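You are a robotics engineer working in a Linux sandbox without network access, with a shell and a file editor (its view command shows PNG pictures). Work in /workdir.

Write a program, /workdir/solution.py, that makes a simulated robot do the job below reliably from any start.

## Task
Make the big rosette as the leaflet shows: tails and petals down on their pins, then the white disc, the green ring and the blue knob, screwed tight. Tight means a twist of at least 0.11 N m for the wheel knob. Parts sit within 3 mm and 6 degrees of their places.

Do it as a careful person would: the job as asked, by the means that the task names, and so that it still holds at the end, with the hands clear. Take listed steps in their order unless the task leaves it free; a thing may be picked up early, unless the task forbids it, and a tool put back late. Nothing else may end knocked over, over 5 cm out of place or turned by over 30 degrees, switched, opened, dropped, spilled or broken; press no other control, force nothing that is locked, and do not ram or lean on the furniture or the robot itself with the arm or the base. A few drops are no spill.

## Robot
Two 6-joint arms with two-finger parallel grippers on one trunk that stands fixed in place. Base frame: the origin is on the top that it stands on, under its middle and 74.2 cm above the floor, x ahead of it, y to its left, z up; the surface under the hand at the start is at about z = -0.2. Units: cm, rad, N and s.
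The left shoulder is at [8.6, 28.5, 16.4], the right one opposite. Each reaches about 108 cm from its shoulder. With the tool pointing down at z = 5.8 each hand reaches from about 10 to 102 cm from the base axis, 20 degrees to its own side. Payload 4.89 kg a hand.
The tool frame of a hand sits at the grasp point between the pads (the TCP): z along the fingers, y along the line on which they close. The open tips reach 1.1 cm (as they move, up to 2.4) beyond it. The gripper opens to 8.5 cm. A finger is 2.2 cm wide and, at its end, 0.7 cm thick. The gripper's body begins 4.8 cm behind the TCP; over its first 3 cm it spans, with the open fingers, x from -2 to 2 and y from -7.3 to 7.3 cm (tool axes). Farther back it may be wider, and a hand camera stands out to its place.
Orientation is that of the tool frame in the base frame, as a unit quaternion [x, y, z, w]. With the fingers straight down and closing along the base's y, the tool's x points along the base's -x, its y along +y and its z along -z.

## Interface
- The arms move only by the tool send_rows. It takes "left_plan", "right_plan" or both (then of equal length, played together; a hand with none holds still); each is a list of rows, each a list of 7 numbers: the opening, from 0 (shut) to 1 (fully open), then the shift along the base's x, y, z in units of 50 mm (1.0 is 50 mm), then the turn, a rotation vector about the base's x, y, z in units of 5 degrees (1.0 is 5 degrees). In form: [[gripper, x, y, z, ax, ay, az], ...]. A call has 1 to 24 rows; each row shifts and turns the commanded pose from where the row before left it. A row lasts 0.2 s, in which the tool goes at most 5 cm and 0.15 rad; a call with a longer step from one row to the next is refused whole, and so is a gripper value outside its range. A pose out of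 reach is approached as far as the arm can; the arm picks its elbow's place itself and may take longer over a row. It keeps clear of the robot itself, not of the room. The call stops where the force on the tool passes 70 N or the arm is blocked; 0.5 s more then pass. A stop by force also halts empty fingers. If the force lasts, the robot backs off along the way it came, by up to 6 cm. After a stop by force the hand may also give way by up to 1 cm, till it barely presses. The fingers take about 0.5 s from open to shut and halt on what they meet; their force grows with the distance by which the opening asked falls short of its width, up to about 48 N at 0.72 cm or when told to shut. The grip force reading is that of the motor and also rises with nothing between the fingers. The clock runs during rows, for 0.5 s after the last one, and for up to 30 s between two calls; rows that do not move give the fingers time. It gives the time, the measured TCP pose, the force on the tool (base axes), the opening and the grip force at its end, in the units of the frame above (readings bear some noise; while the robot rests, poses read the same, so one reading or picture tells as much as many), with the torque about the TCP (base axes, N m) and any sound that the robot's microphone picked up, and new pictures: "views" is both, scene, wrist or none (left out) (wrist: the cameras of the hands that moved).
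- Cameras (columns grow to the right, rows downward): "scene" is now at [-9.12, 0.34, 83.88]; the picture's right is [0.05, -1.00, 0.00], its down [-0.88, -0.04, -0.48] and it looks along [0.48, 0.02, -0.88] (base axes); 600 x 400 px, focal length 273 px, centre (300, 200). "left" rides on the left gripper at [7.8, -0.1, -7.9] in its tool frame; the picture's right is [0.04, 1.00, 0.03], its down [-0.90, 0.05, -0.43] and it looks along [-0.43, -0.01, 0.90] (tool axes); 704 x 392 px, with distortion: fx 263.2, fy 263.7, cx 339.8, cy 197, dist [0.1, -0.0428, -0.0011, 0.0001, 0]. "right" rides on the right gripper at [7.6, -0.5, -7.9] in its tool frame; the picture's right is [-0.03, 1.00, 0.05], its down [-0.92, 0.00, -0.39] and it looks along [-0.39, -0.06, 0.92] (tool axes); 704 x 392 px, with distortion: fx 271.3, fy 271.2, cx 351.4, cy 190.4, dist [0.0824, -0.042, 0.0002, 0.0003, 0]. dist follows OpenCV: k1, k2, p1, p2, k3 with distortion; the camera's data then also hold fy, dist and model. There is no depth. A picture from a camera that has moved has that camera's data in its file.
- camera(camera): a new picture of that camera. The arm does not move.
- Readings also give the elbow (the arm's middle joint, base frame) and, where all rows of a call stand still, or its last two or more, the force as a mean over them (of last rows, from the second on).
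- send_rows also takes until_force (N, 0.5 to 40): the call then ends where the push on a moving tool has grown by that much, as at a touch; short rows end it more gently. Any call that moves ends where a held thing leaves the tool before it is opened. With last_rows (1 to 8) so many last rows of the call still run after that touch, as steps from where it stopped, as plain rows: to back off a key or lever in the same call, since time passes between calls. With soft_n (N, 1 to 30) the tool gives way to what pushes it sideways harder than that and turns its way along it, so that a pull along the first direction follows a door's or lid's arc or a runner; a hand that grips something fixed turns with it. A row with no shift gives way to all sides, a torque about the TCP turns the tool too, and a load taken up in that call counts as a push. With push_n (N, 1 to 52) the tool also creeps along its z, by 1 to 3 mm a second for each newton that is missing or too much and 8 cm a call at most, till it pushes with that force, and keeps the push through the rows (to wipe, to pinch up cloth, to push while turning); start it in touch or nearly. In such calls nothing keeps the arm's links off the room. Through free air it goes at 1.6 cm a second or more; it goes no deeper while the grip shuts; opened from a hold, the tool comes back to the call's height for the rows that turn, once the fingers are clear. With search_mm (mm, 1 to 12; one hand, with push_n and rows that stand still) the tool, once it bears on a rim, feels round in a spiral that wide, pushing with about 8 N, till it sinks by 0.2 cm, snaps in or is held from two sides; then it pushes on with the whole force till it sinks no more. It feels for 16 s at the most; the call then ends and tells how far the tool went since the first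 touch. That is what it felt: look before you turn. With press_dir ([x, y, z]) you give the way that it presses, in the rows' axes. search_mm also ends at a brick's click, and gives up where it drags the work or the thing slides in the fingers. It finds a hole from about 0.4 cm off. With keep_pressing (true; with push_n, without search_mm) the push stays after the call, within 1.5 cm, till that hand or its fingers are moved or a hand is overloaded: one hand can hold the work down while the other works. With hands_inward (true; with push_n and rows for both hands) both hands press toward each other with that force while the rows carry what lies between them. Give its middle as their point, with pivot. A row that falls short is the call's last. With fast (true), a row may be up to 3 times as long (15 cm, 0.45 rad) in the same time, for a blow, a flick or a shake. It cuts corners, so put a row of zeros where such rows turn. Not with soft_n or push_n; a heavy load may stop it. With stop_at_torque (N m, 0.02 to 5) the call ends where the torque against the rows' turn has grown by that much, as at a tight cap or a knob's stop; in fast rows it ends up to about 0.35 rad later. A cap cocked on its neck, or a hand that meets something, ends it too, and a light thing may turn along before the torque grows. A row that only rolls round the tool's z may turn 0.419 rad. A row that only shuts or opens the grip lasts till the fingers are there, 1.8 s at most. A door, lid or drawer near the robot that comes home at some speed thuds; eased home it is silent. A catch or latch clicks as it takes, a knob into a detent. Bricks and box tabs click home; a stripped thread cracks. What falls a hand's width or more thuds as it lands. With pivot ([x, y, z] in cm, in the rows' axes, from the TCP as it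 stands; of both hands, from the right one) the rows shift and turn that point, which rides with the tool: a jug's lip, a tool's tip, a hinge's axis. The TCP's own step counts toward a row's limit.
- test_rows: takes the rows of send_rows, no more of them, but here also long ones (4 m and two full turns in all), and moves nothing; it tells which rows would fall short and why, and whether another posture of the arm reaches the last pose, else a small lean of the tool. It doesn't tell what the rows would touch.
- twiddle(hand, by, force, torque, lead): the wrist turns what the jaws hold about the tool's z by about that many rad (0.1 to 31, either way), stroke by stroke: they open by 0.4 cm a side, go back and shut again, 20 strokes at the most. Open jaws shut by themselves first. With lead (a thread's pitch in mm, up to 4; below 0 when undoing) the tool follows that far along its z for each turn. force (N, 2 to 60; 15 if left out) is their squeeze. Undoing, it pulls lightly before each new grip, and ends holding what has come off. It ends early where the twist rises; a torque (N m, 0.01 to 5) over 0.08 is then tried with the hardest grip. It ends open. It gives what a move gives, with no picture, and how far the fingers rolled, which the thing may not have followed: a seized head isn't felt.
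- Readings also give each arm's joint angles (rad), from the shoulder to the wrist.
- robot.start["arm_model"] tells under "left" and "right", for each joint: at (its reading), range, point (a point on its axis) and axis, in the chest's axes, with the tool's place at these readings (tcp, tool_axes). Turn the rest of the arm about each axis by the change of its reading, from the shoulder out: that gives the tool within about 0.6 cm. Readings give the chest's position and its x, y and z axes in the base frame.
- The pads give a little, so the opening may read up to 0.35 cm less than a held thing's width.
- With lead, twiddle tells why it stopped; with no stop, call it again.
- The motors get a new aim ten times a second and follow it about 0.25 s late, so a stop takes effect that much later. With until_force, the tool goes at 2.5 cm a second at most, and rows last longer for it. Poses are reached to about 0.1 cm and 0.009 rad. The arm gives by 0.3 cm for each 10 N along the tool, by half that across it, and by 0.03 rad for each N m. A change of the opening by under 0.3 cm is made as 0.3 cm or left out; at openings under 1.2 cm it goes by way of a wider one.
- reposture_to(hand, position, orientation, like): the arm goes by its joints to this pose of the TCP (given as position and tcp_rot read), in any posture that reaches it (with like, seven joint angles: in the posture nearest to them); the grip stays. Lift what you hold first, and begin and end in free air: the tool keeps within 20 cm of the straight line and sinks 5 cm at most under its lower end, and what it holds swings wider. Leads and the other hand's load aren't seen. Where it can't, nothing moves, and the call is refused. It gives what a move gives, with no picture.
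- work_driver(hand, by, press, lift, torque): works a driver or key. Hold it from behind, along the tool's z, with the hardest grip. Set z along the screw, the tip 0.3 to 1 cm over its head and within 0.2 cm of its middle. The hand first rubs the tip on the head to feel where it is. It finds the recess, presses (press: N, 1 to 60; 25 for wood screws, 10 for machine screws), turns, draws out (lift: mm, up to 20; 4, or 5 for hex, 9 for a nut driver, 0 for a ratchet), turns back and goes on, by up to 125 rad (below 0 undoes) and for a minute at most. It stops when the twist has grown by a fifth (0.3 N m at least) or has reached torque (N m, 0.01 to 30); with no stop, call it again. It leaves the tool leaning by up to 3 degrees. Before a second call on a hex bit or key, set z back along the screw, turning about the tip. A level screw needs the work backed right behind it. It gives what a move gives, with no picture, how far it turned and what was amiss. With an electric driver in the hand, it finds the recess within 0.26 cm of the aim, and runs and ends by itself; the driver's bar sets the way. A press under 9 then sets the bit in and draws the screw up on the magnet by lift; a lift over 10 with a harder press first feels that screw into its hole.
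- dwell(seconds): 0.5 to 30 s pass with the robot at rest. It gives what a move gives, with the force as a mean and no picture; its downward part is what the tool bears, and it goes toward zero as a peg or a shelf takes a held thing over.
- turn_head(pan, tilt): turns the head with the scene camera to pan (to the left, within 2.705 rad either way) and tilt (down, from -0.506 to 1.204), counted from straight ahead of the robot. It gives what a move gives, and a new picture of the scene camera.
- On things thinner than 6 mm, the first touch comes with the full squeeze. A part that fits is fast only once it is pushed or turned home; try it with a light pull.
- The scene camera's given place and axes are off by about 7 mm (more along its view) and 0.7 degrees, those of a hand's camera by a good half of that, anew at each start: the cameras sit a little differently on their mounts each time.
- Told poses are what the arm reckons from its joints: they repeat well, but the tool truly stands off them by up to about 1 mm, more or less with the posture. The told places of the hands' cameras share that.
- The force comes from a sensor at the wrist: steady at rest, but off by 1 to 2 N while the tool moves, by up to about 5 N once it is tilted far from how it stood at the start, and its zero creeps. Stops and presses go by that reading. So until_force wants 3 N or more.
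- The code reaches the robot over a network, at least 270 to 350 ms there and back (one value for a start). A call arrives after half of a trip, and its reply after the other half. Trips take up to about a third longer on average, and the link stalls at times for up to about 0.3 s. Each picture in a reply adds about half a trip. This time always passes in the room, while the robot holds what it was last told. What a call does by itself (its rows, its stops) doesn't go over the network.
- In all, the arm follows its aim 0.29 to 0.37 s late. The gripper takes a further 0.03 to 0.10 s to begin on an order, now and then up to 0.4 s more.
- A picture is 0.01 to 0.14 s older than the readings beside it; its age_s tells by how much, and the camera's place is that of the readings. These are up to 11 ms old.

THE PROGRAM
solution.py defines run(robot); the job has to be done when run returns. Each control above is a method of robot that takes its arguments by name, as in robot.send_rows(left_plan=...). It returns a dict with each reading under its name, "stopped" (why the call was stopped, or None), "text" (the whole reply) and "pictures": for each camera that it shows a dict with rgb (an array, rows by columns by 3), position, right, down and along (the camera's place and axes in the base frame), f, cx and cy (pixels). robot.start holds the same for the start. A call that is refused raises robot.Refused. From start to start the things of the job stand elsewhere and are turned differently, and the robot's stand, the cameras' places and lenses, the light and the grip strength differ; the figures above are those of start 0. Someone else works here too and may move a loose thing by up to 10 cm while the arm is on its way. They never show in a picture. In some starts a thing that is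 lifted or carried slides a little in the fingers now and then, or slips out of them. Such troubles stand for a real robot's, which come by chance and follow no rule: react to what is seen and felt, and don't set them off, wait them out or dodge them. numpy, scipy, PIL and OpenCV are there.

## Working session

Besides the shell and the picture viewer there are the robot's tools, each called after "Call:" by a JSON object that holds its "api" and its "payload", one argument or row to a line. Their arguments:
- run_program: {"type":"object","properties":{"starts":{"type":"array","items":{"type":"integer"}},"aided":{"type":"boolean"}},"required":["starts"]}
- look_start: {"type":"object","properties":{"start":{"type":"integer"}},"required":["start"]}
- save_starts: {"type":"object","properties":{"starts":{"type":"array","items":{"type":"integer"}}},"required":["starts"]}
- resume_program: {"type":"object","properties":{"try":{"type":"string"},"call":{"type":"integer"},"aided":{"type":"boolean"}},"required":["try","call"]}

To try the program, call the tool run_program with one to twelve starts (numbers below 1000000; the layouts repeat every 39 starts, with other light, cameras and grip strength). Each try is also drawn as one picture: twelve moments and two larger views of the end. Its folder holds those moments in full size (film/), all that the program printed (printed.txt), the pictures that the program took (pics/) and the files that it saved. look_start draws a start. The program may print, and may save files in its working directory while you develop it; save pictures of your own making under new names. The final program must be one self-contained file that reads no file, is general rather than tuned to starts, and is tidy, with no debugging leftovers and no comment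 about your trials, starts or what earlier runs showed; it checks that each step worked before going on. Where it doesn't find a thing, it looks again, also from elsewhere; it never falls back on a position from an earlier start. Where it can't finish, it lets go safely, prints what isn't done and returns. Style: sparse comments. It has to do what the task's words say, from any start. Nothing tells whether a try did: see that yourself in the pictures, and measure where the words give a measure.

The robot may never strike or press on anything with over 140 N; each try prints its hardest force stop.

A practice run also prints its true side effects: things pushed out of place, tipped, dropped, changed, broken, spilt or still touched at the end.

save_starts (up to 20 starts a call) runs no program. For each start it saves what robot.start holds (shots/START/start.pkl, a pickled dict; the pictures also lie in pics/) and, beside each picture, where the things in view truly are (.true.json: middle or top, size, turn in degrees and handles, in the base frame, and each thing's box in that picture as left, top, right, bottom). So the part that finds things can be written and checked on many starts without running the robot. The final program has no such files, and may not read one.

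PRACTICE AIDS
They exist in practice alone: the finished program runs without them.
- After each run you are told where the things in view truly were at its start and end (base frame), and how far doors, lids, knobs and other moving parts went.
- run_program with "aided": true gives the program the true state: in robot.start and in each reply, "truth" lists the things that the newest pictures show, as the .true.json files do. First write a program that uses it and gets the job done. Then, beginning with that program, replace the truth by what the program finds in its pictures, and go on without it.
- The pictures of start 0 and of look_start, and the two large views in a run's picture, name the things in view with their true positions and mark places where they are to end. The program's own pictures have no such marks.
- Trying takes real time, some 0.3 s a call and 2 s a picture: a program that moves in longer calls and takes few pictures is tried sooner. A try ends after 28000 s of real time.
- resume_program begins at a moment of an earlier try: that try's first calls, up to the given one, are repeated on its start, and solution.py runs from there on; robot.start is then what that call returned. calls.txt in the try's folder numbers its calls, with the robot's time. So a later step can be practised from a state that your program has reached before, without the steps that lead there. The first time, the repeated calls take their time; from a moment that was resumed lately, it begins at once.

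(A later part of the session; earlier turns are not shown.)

View /workdir/chk/sheet_32.png

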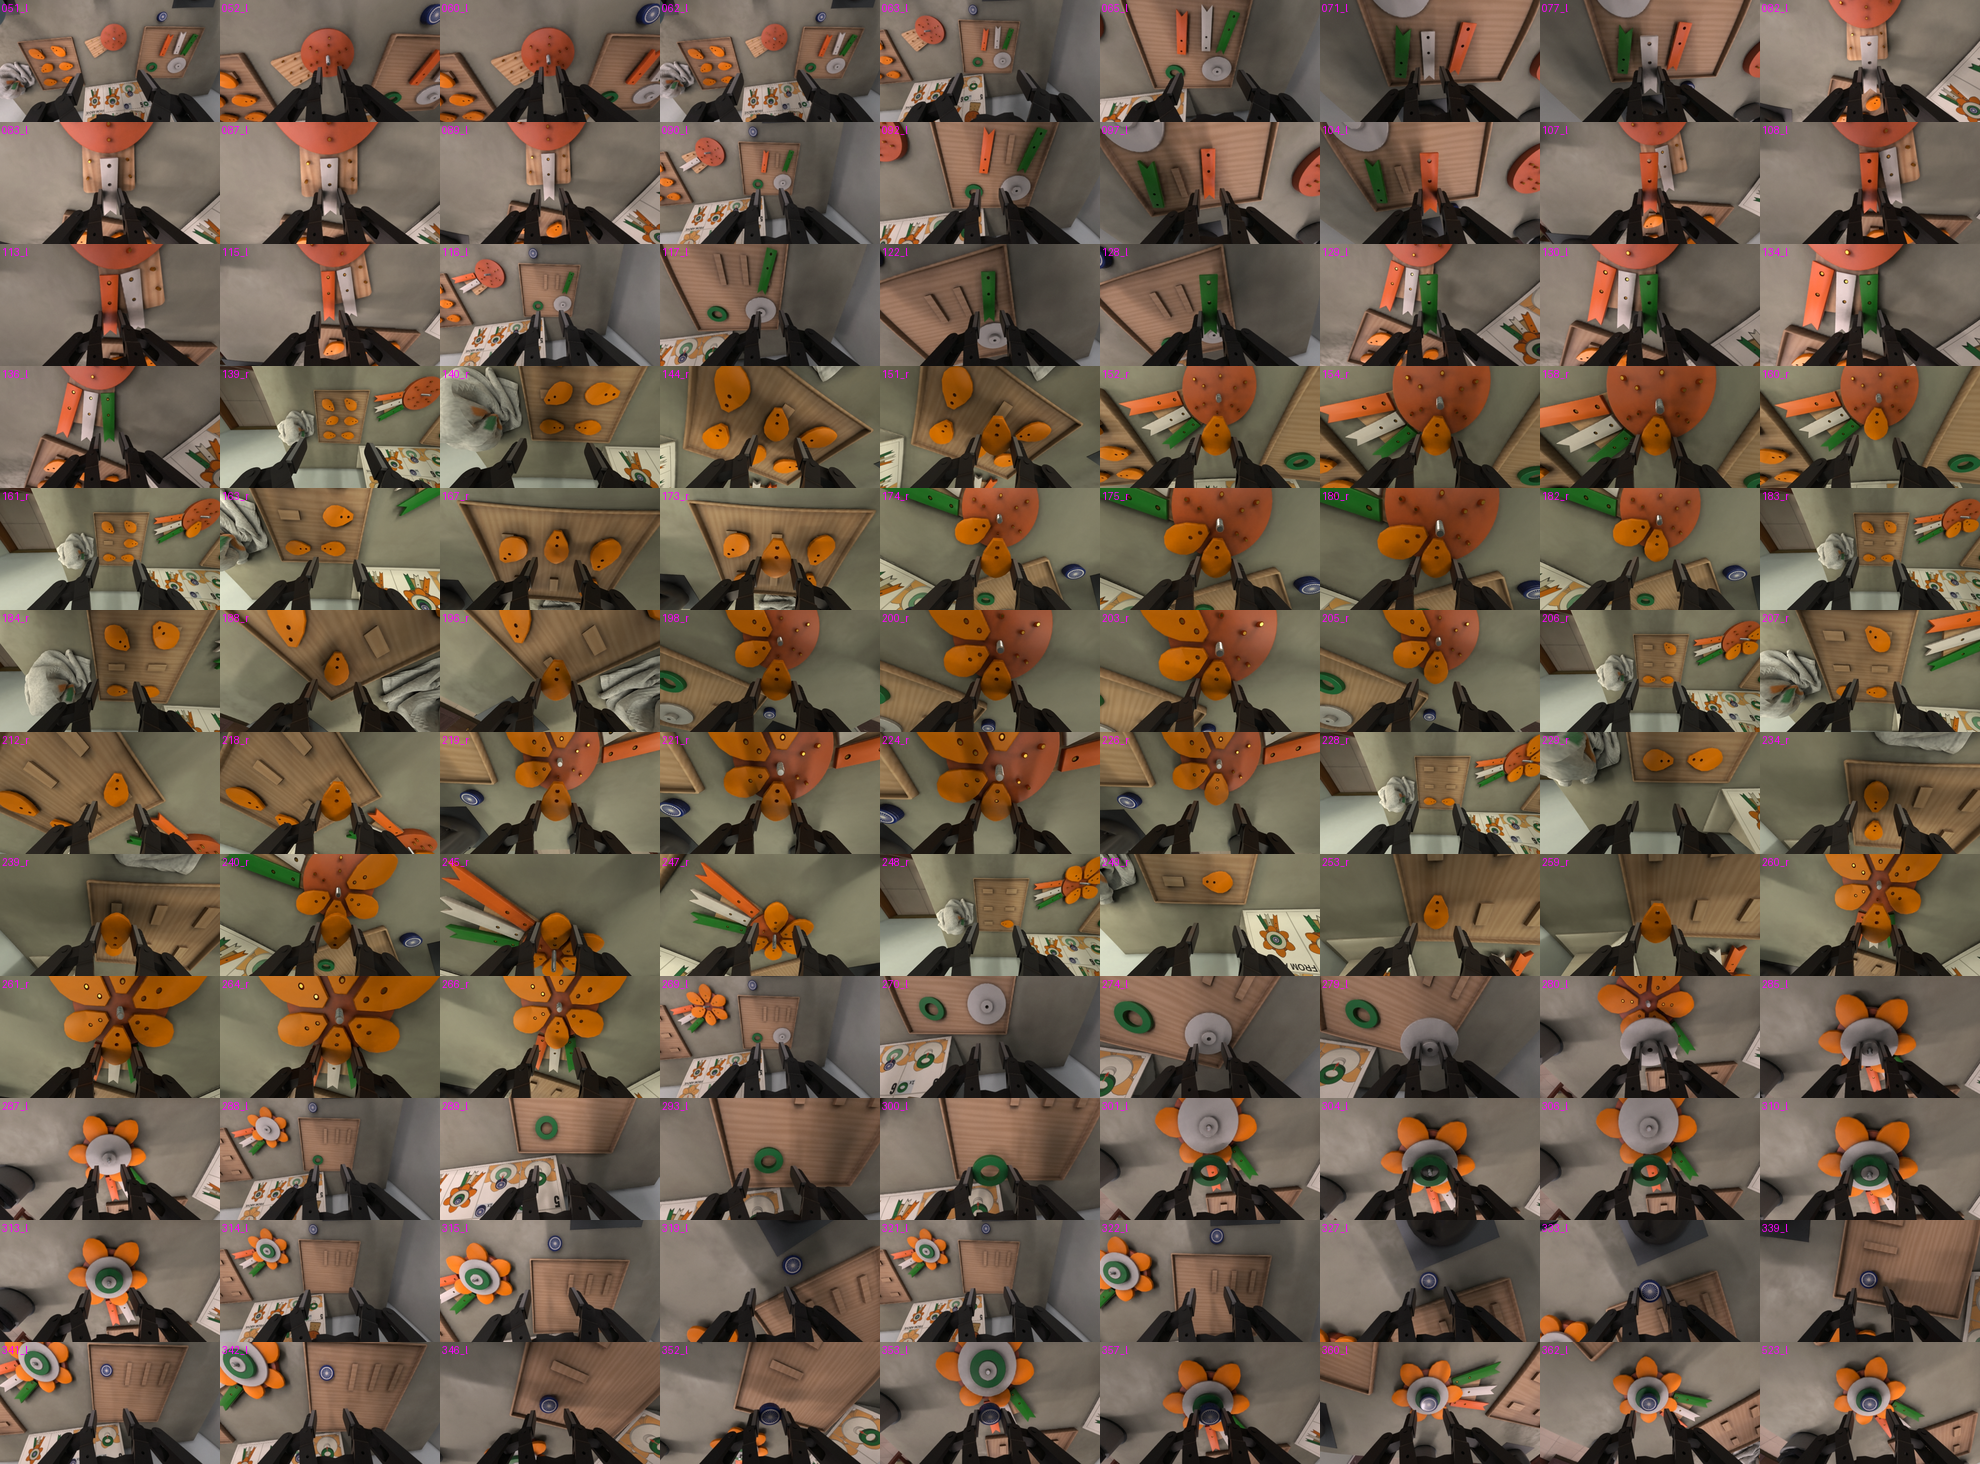

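View /workdir/chk/sheet_33.png

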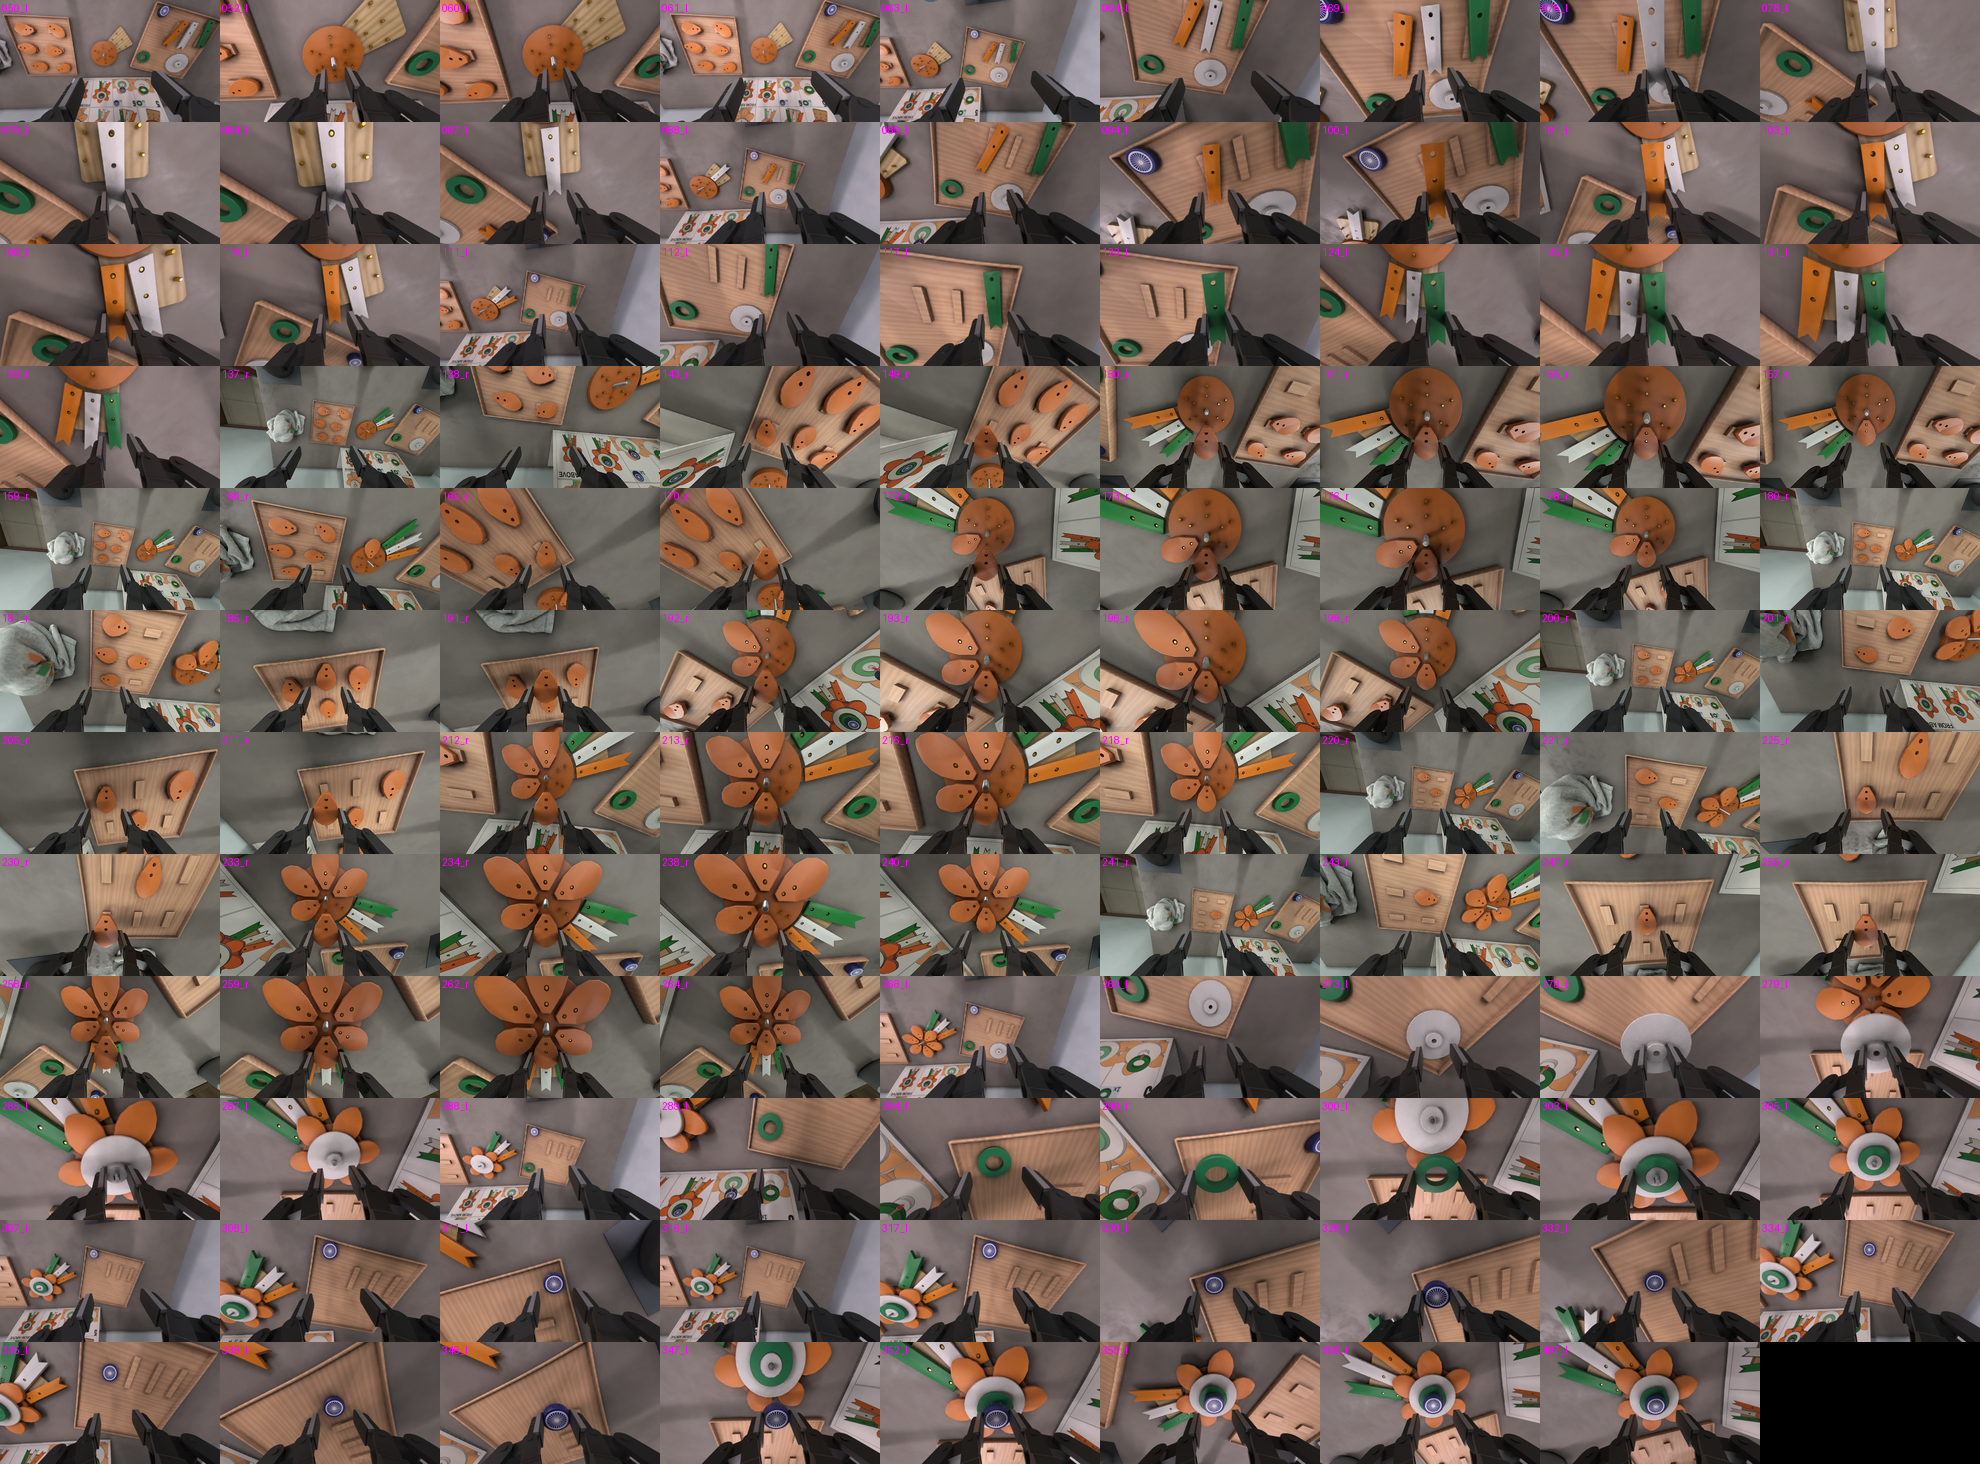

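View /workdir/chk/sheet_35.png

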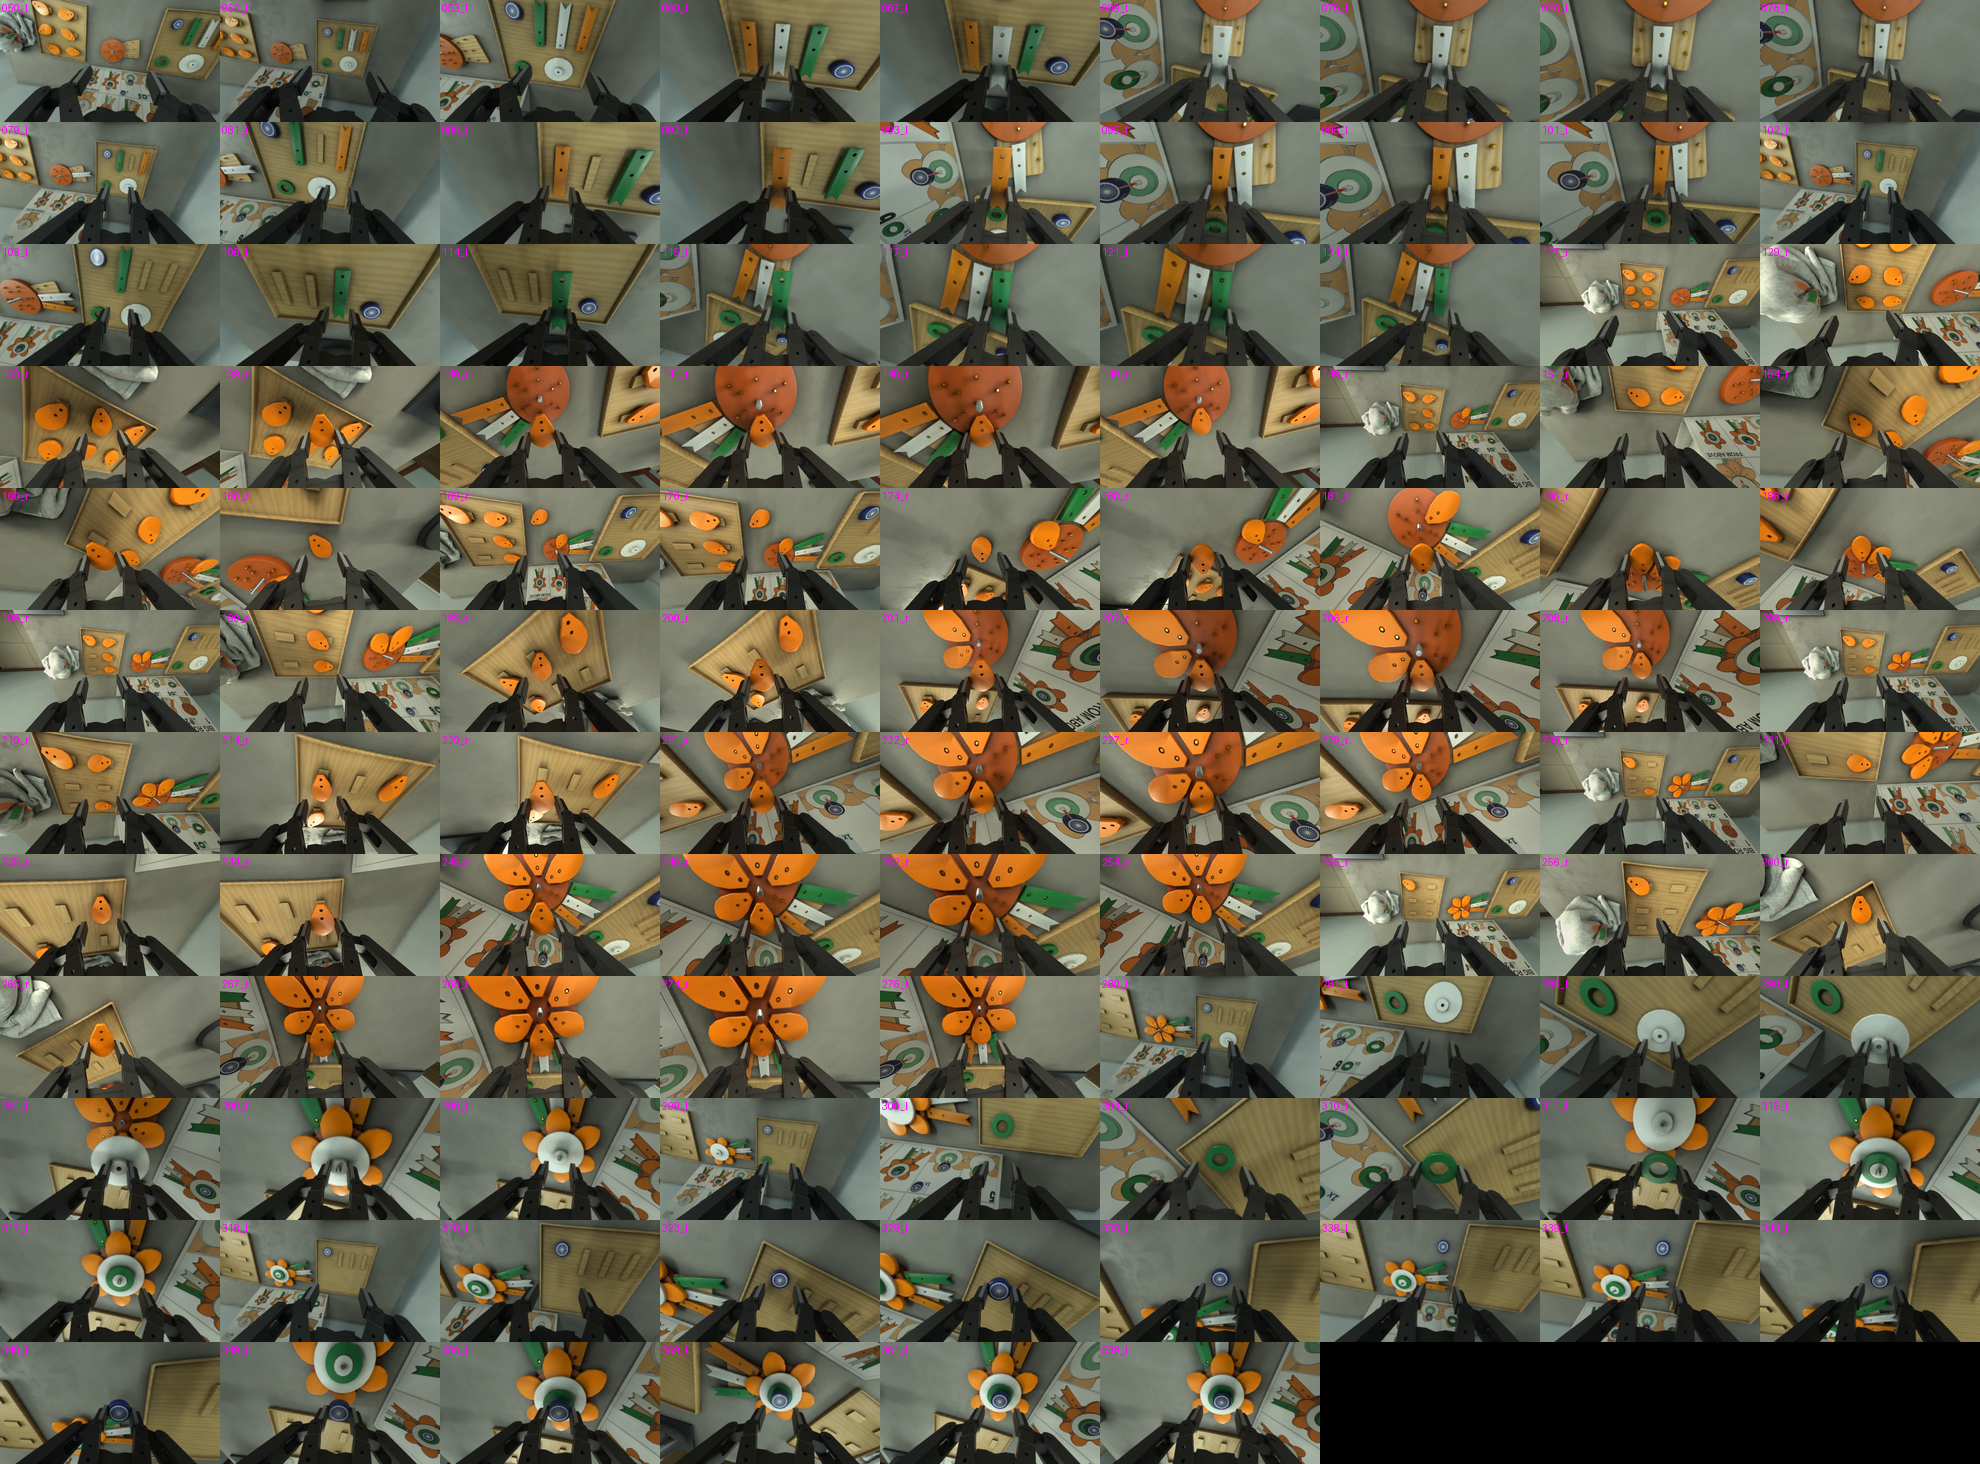

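View /workdir/chk/sheet_36.png

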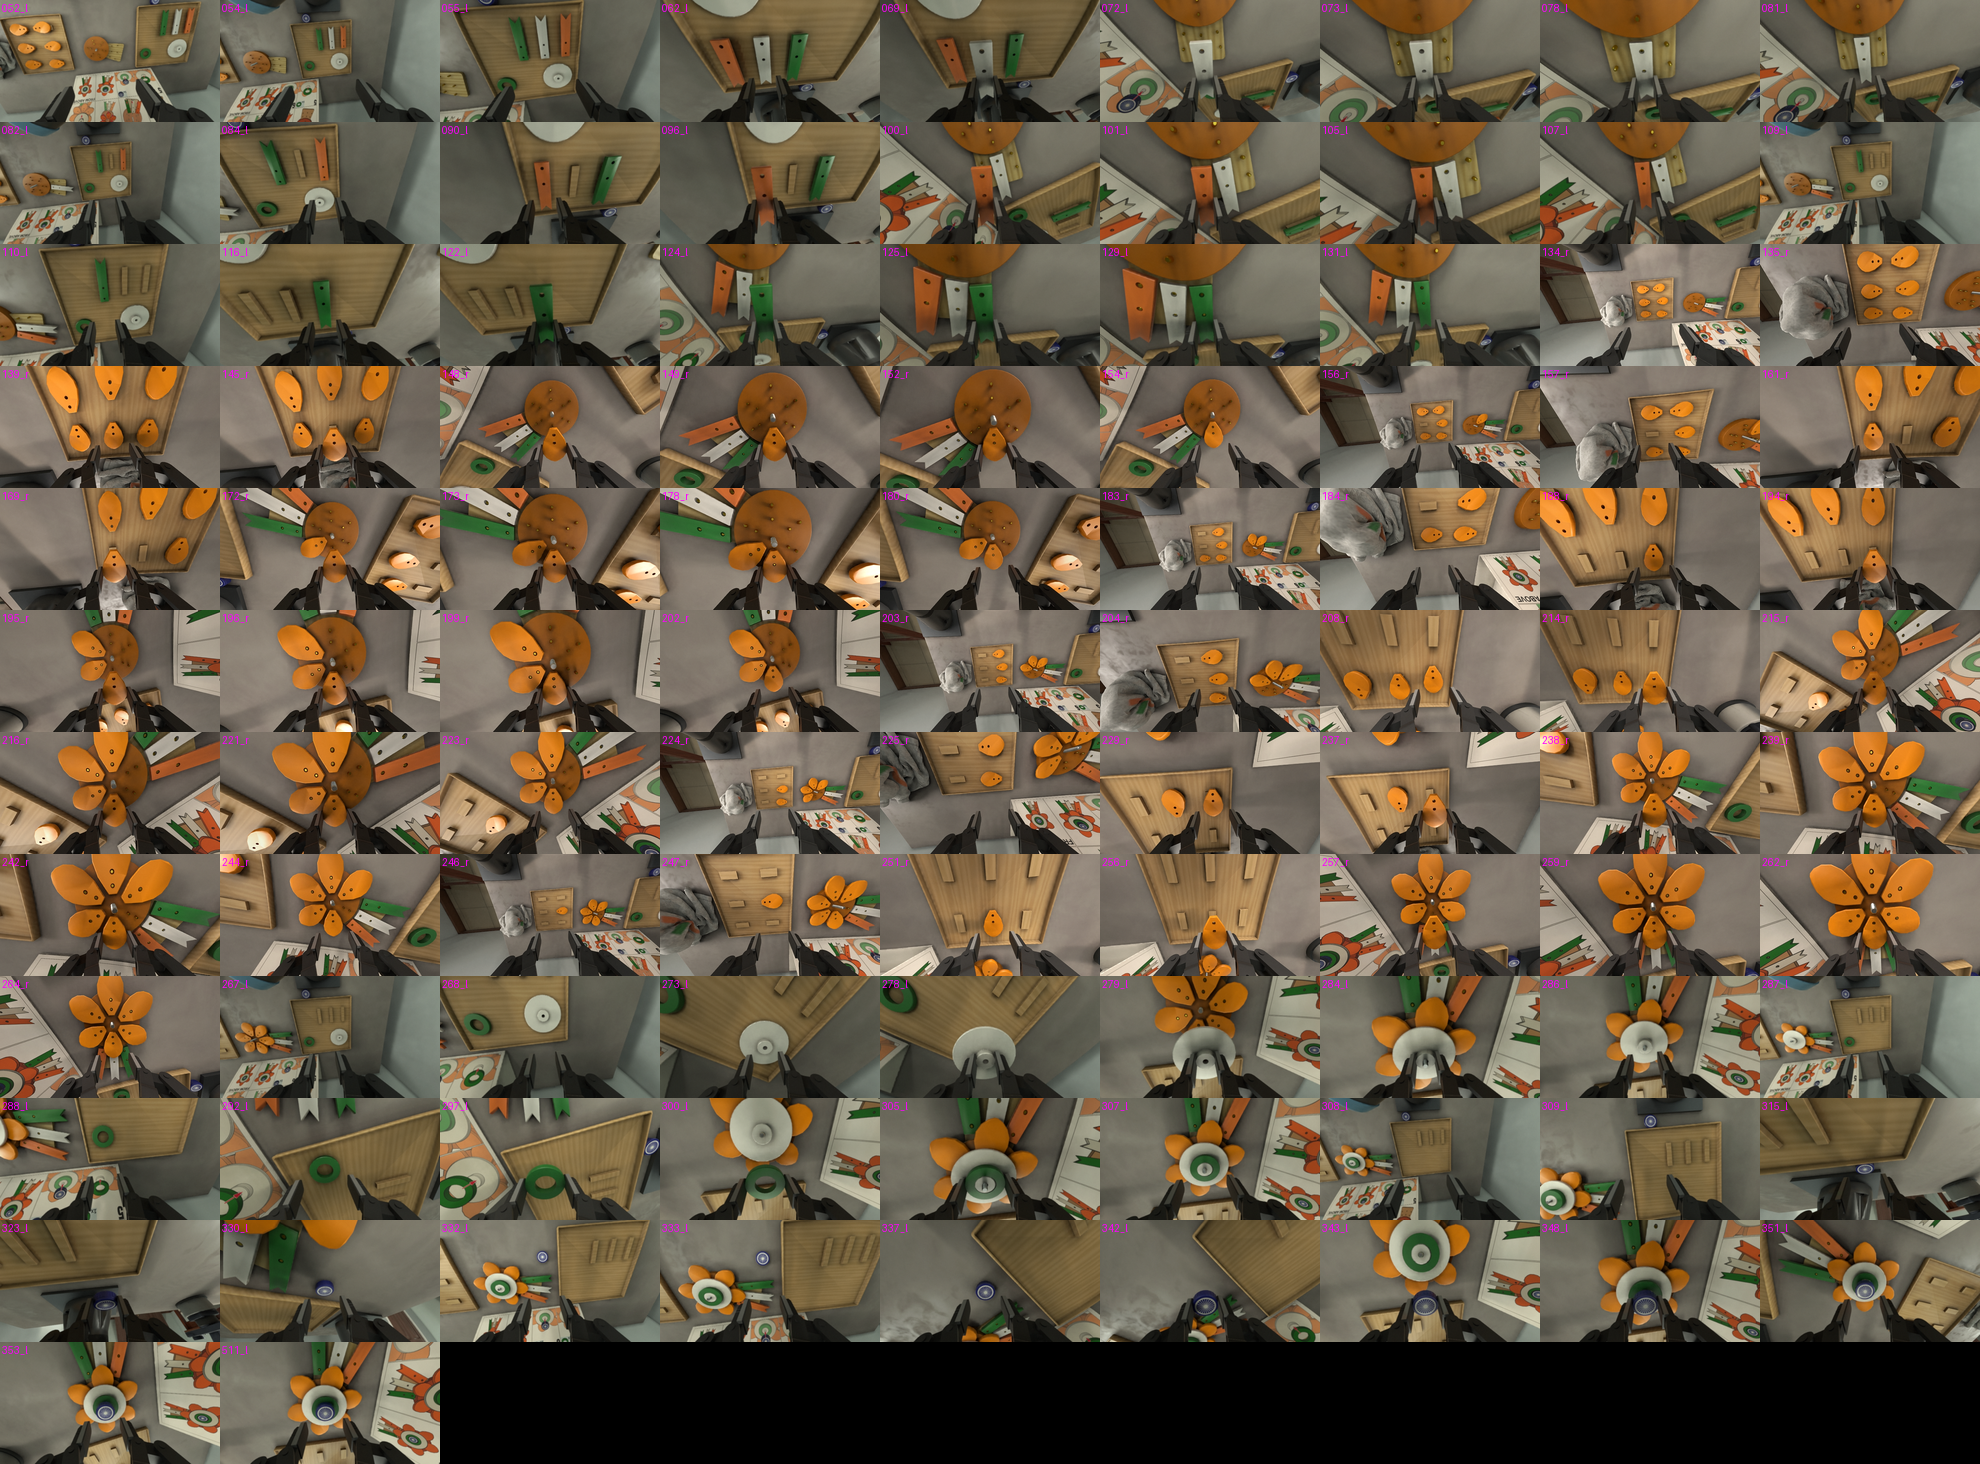

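View /workdir/chk/sheet_37.png

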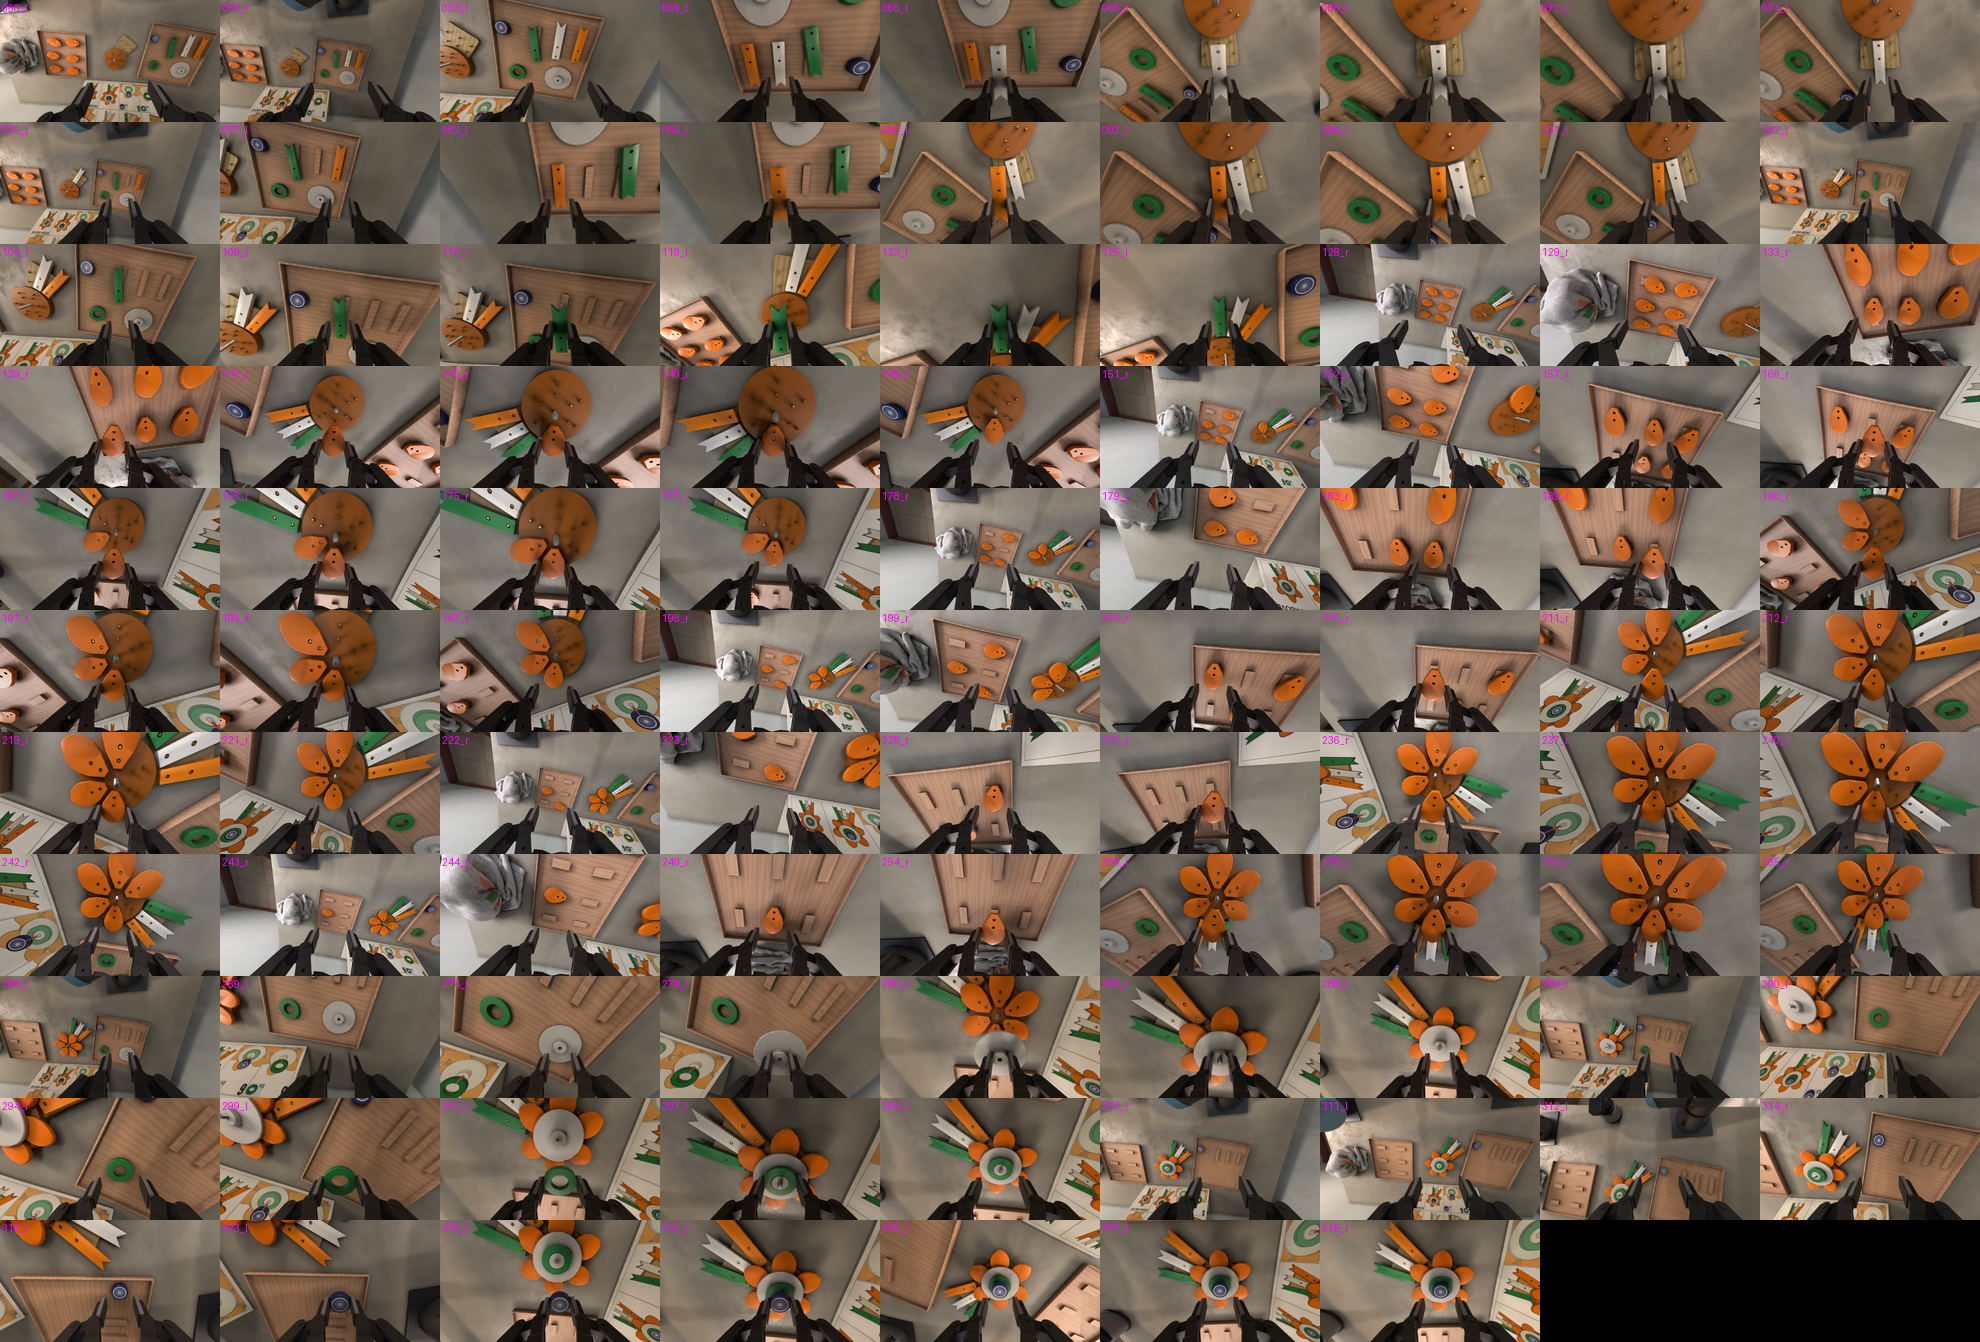

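View /workdir/chk/sheet_38.png

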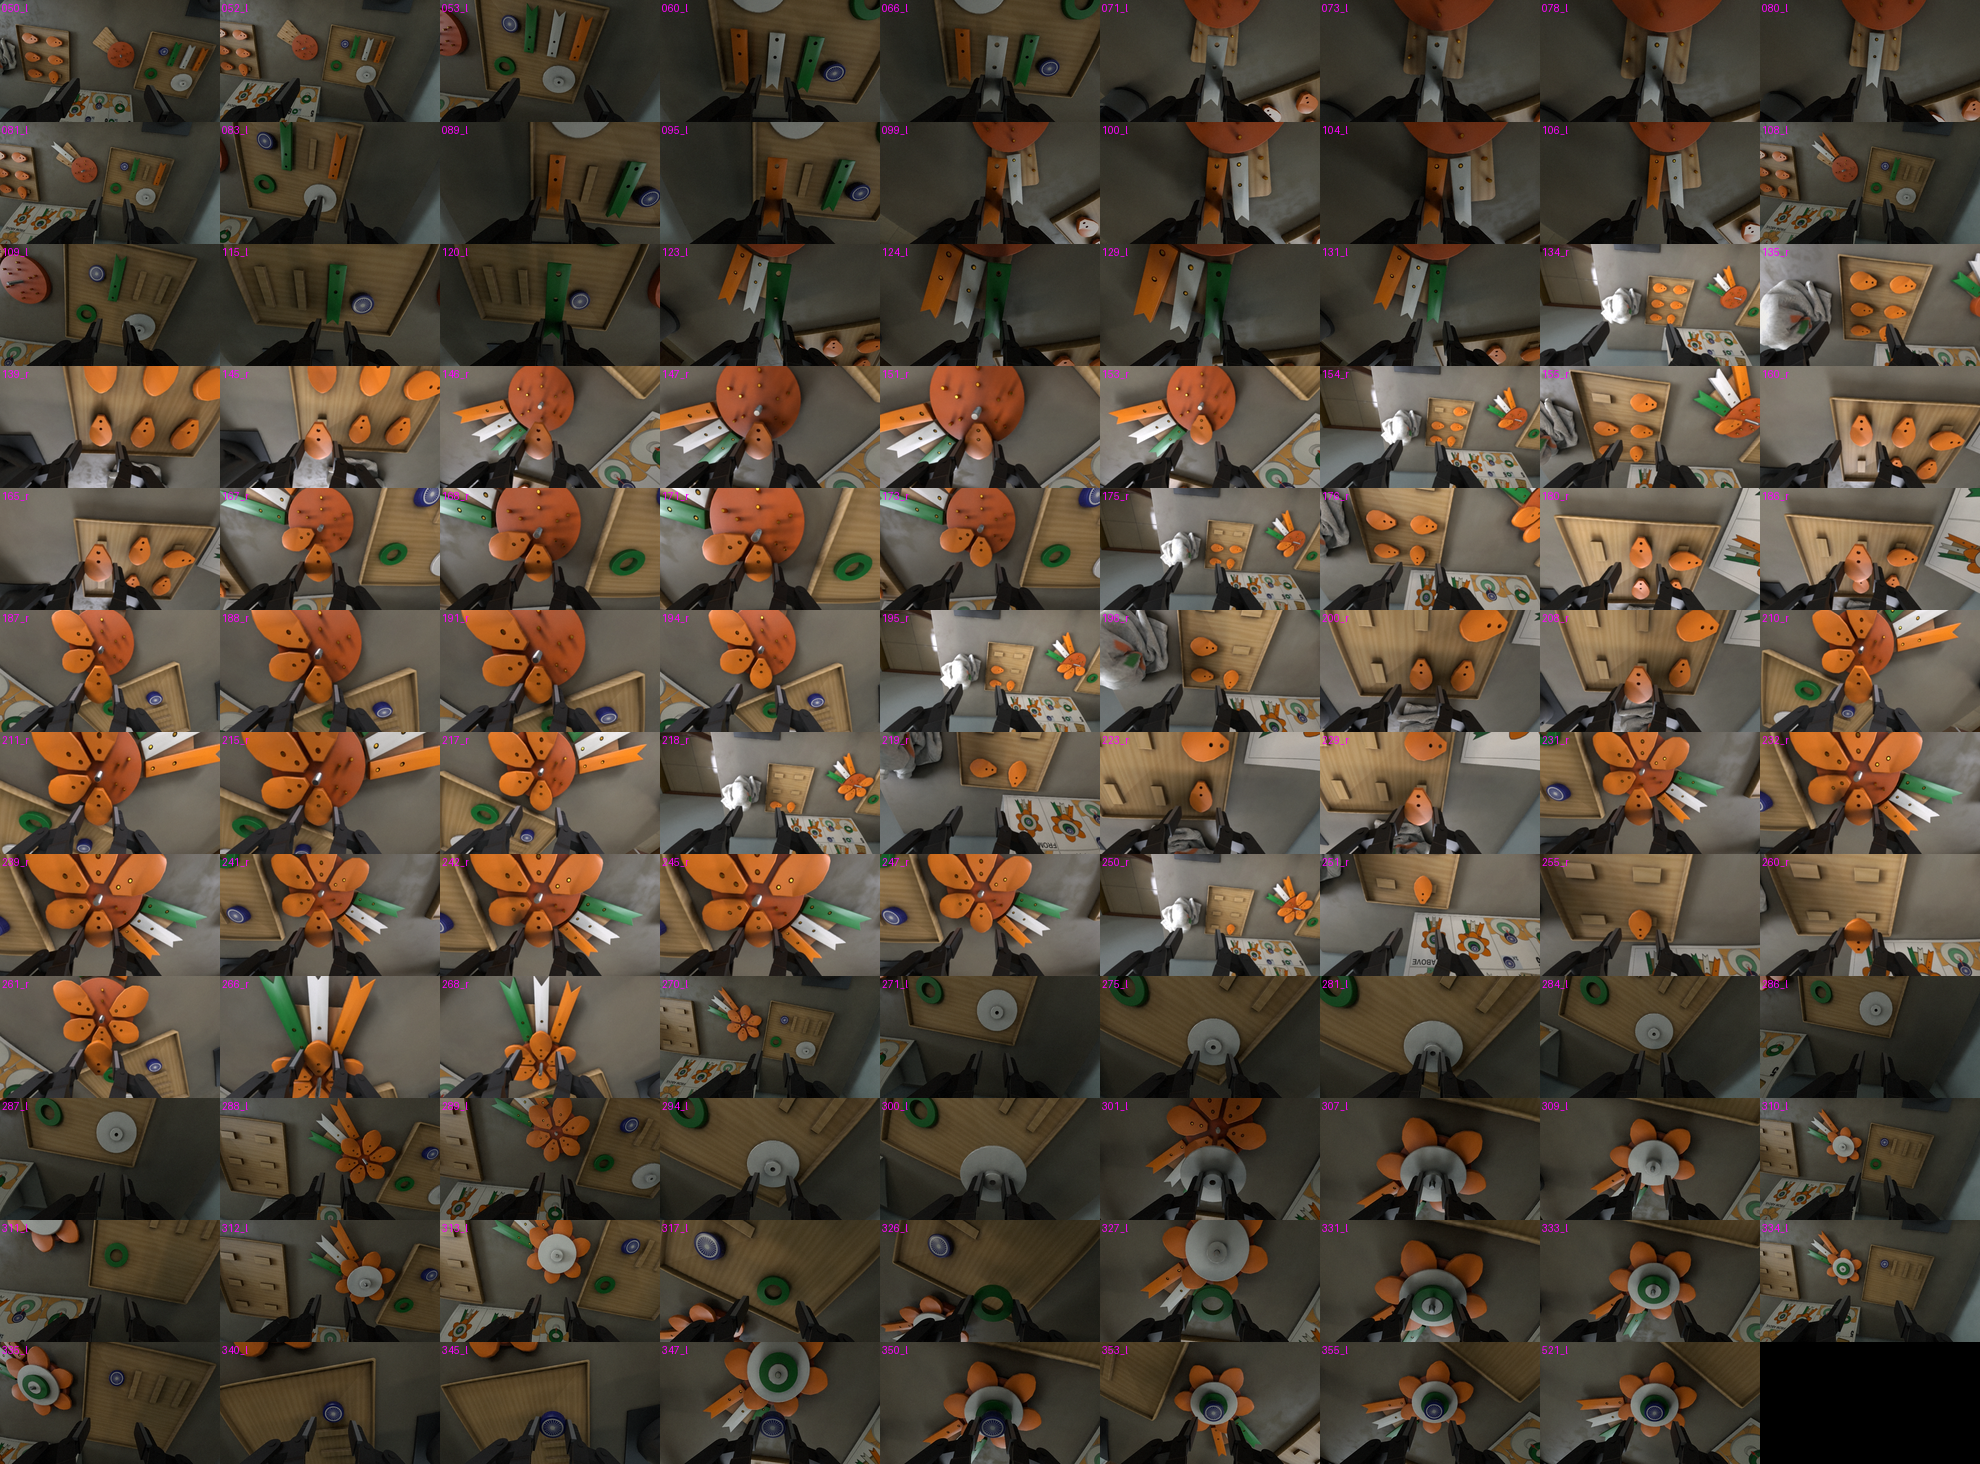

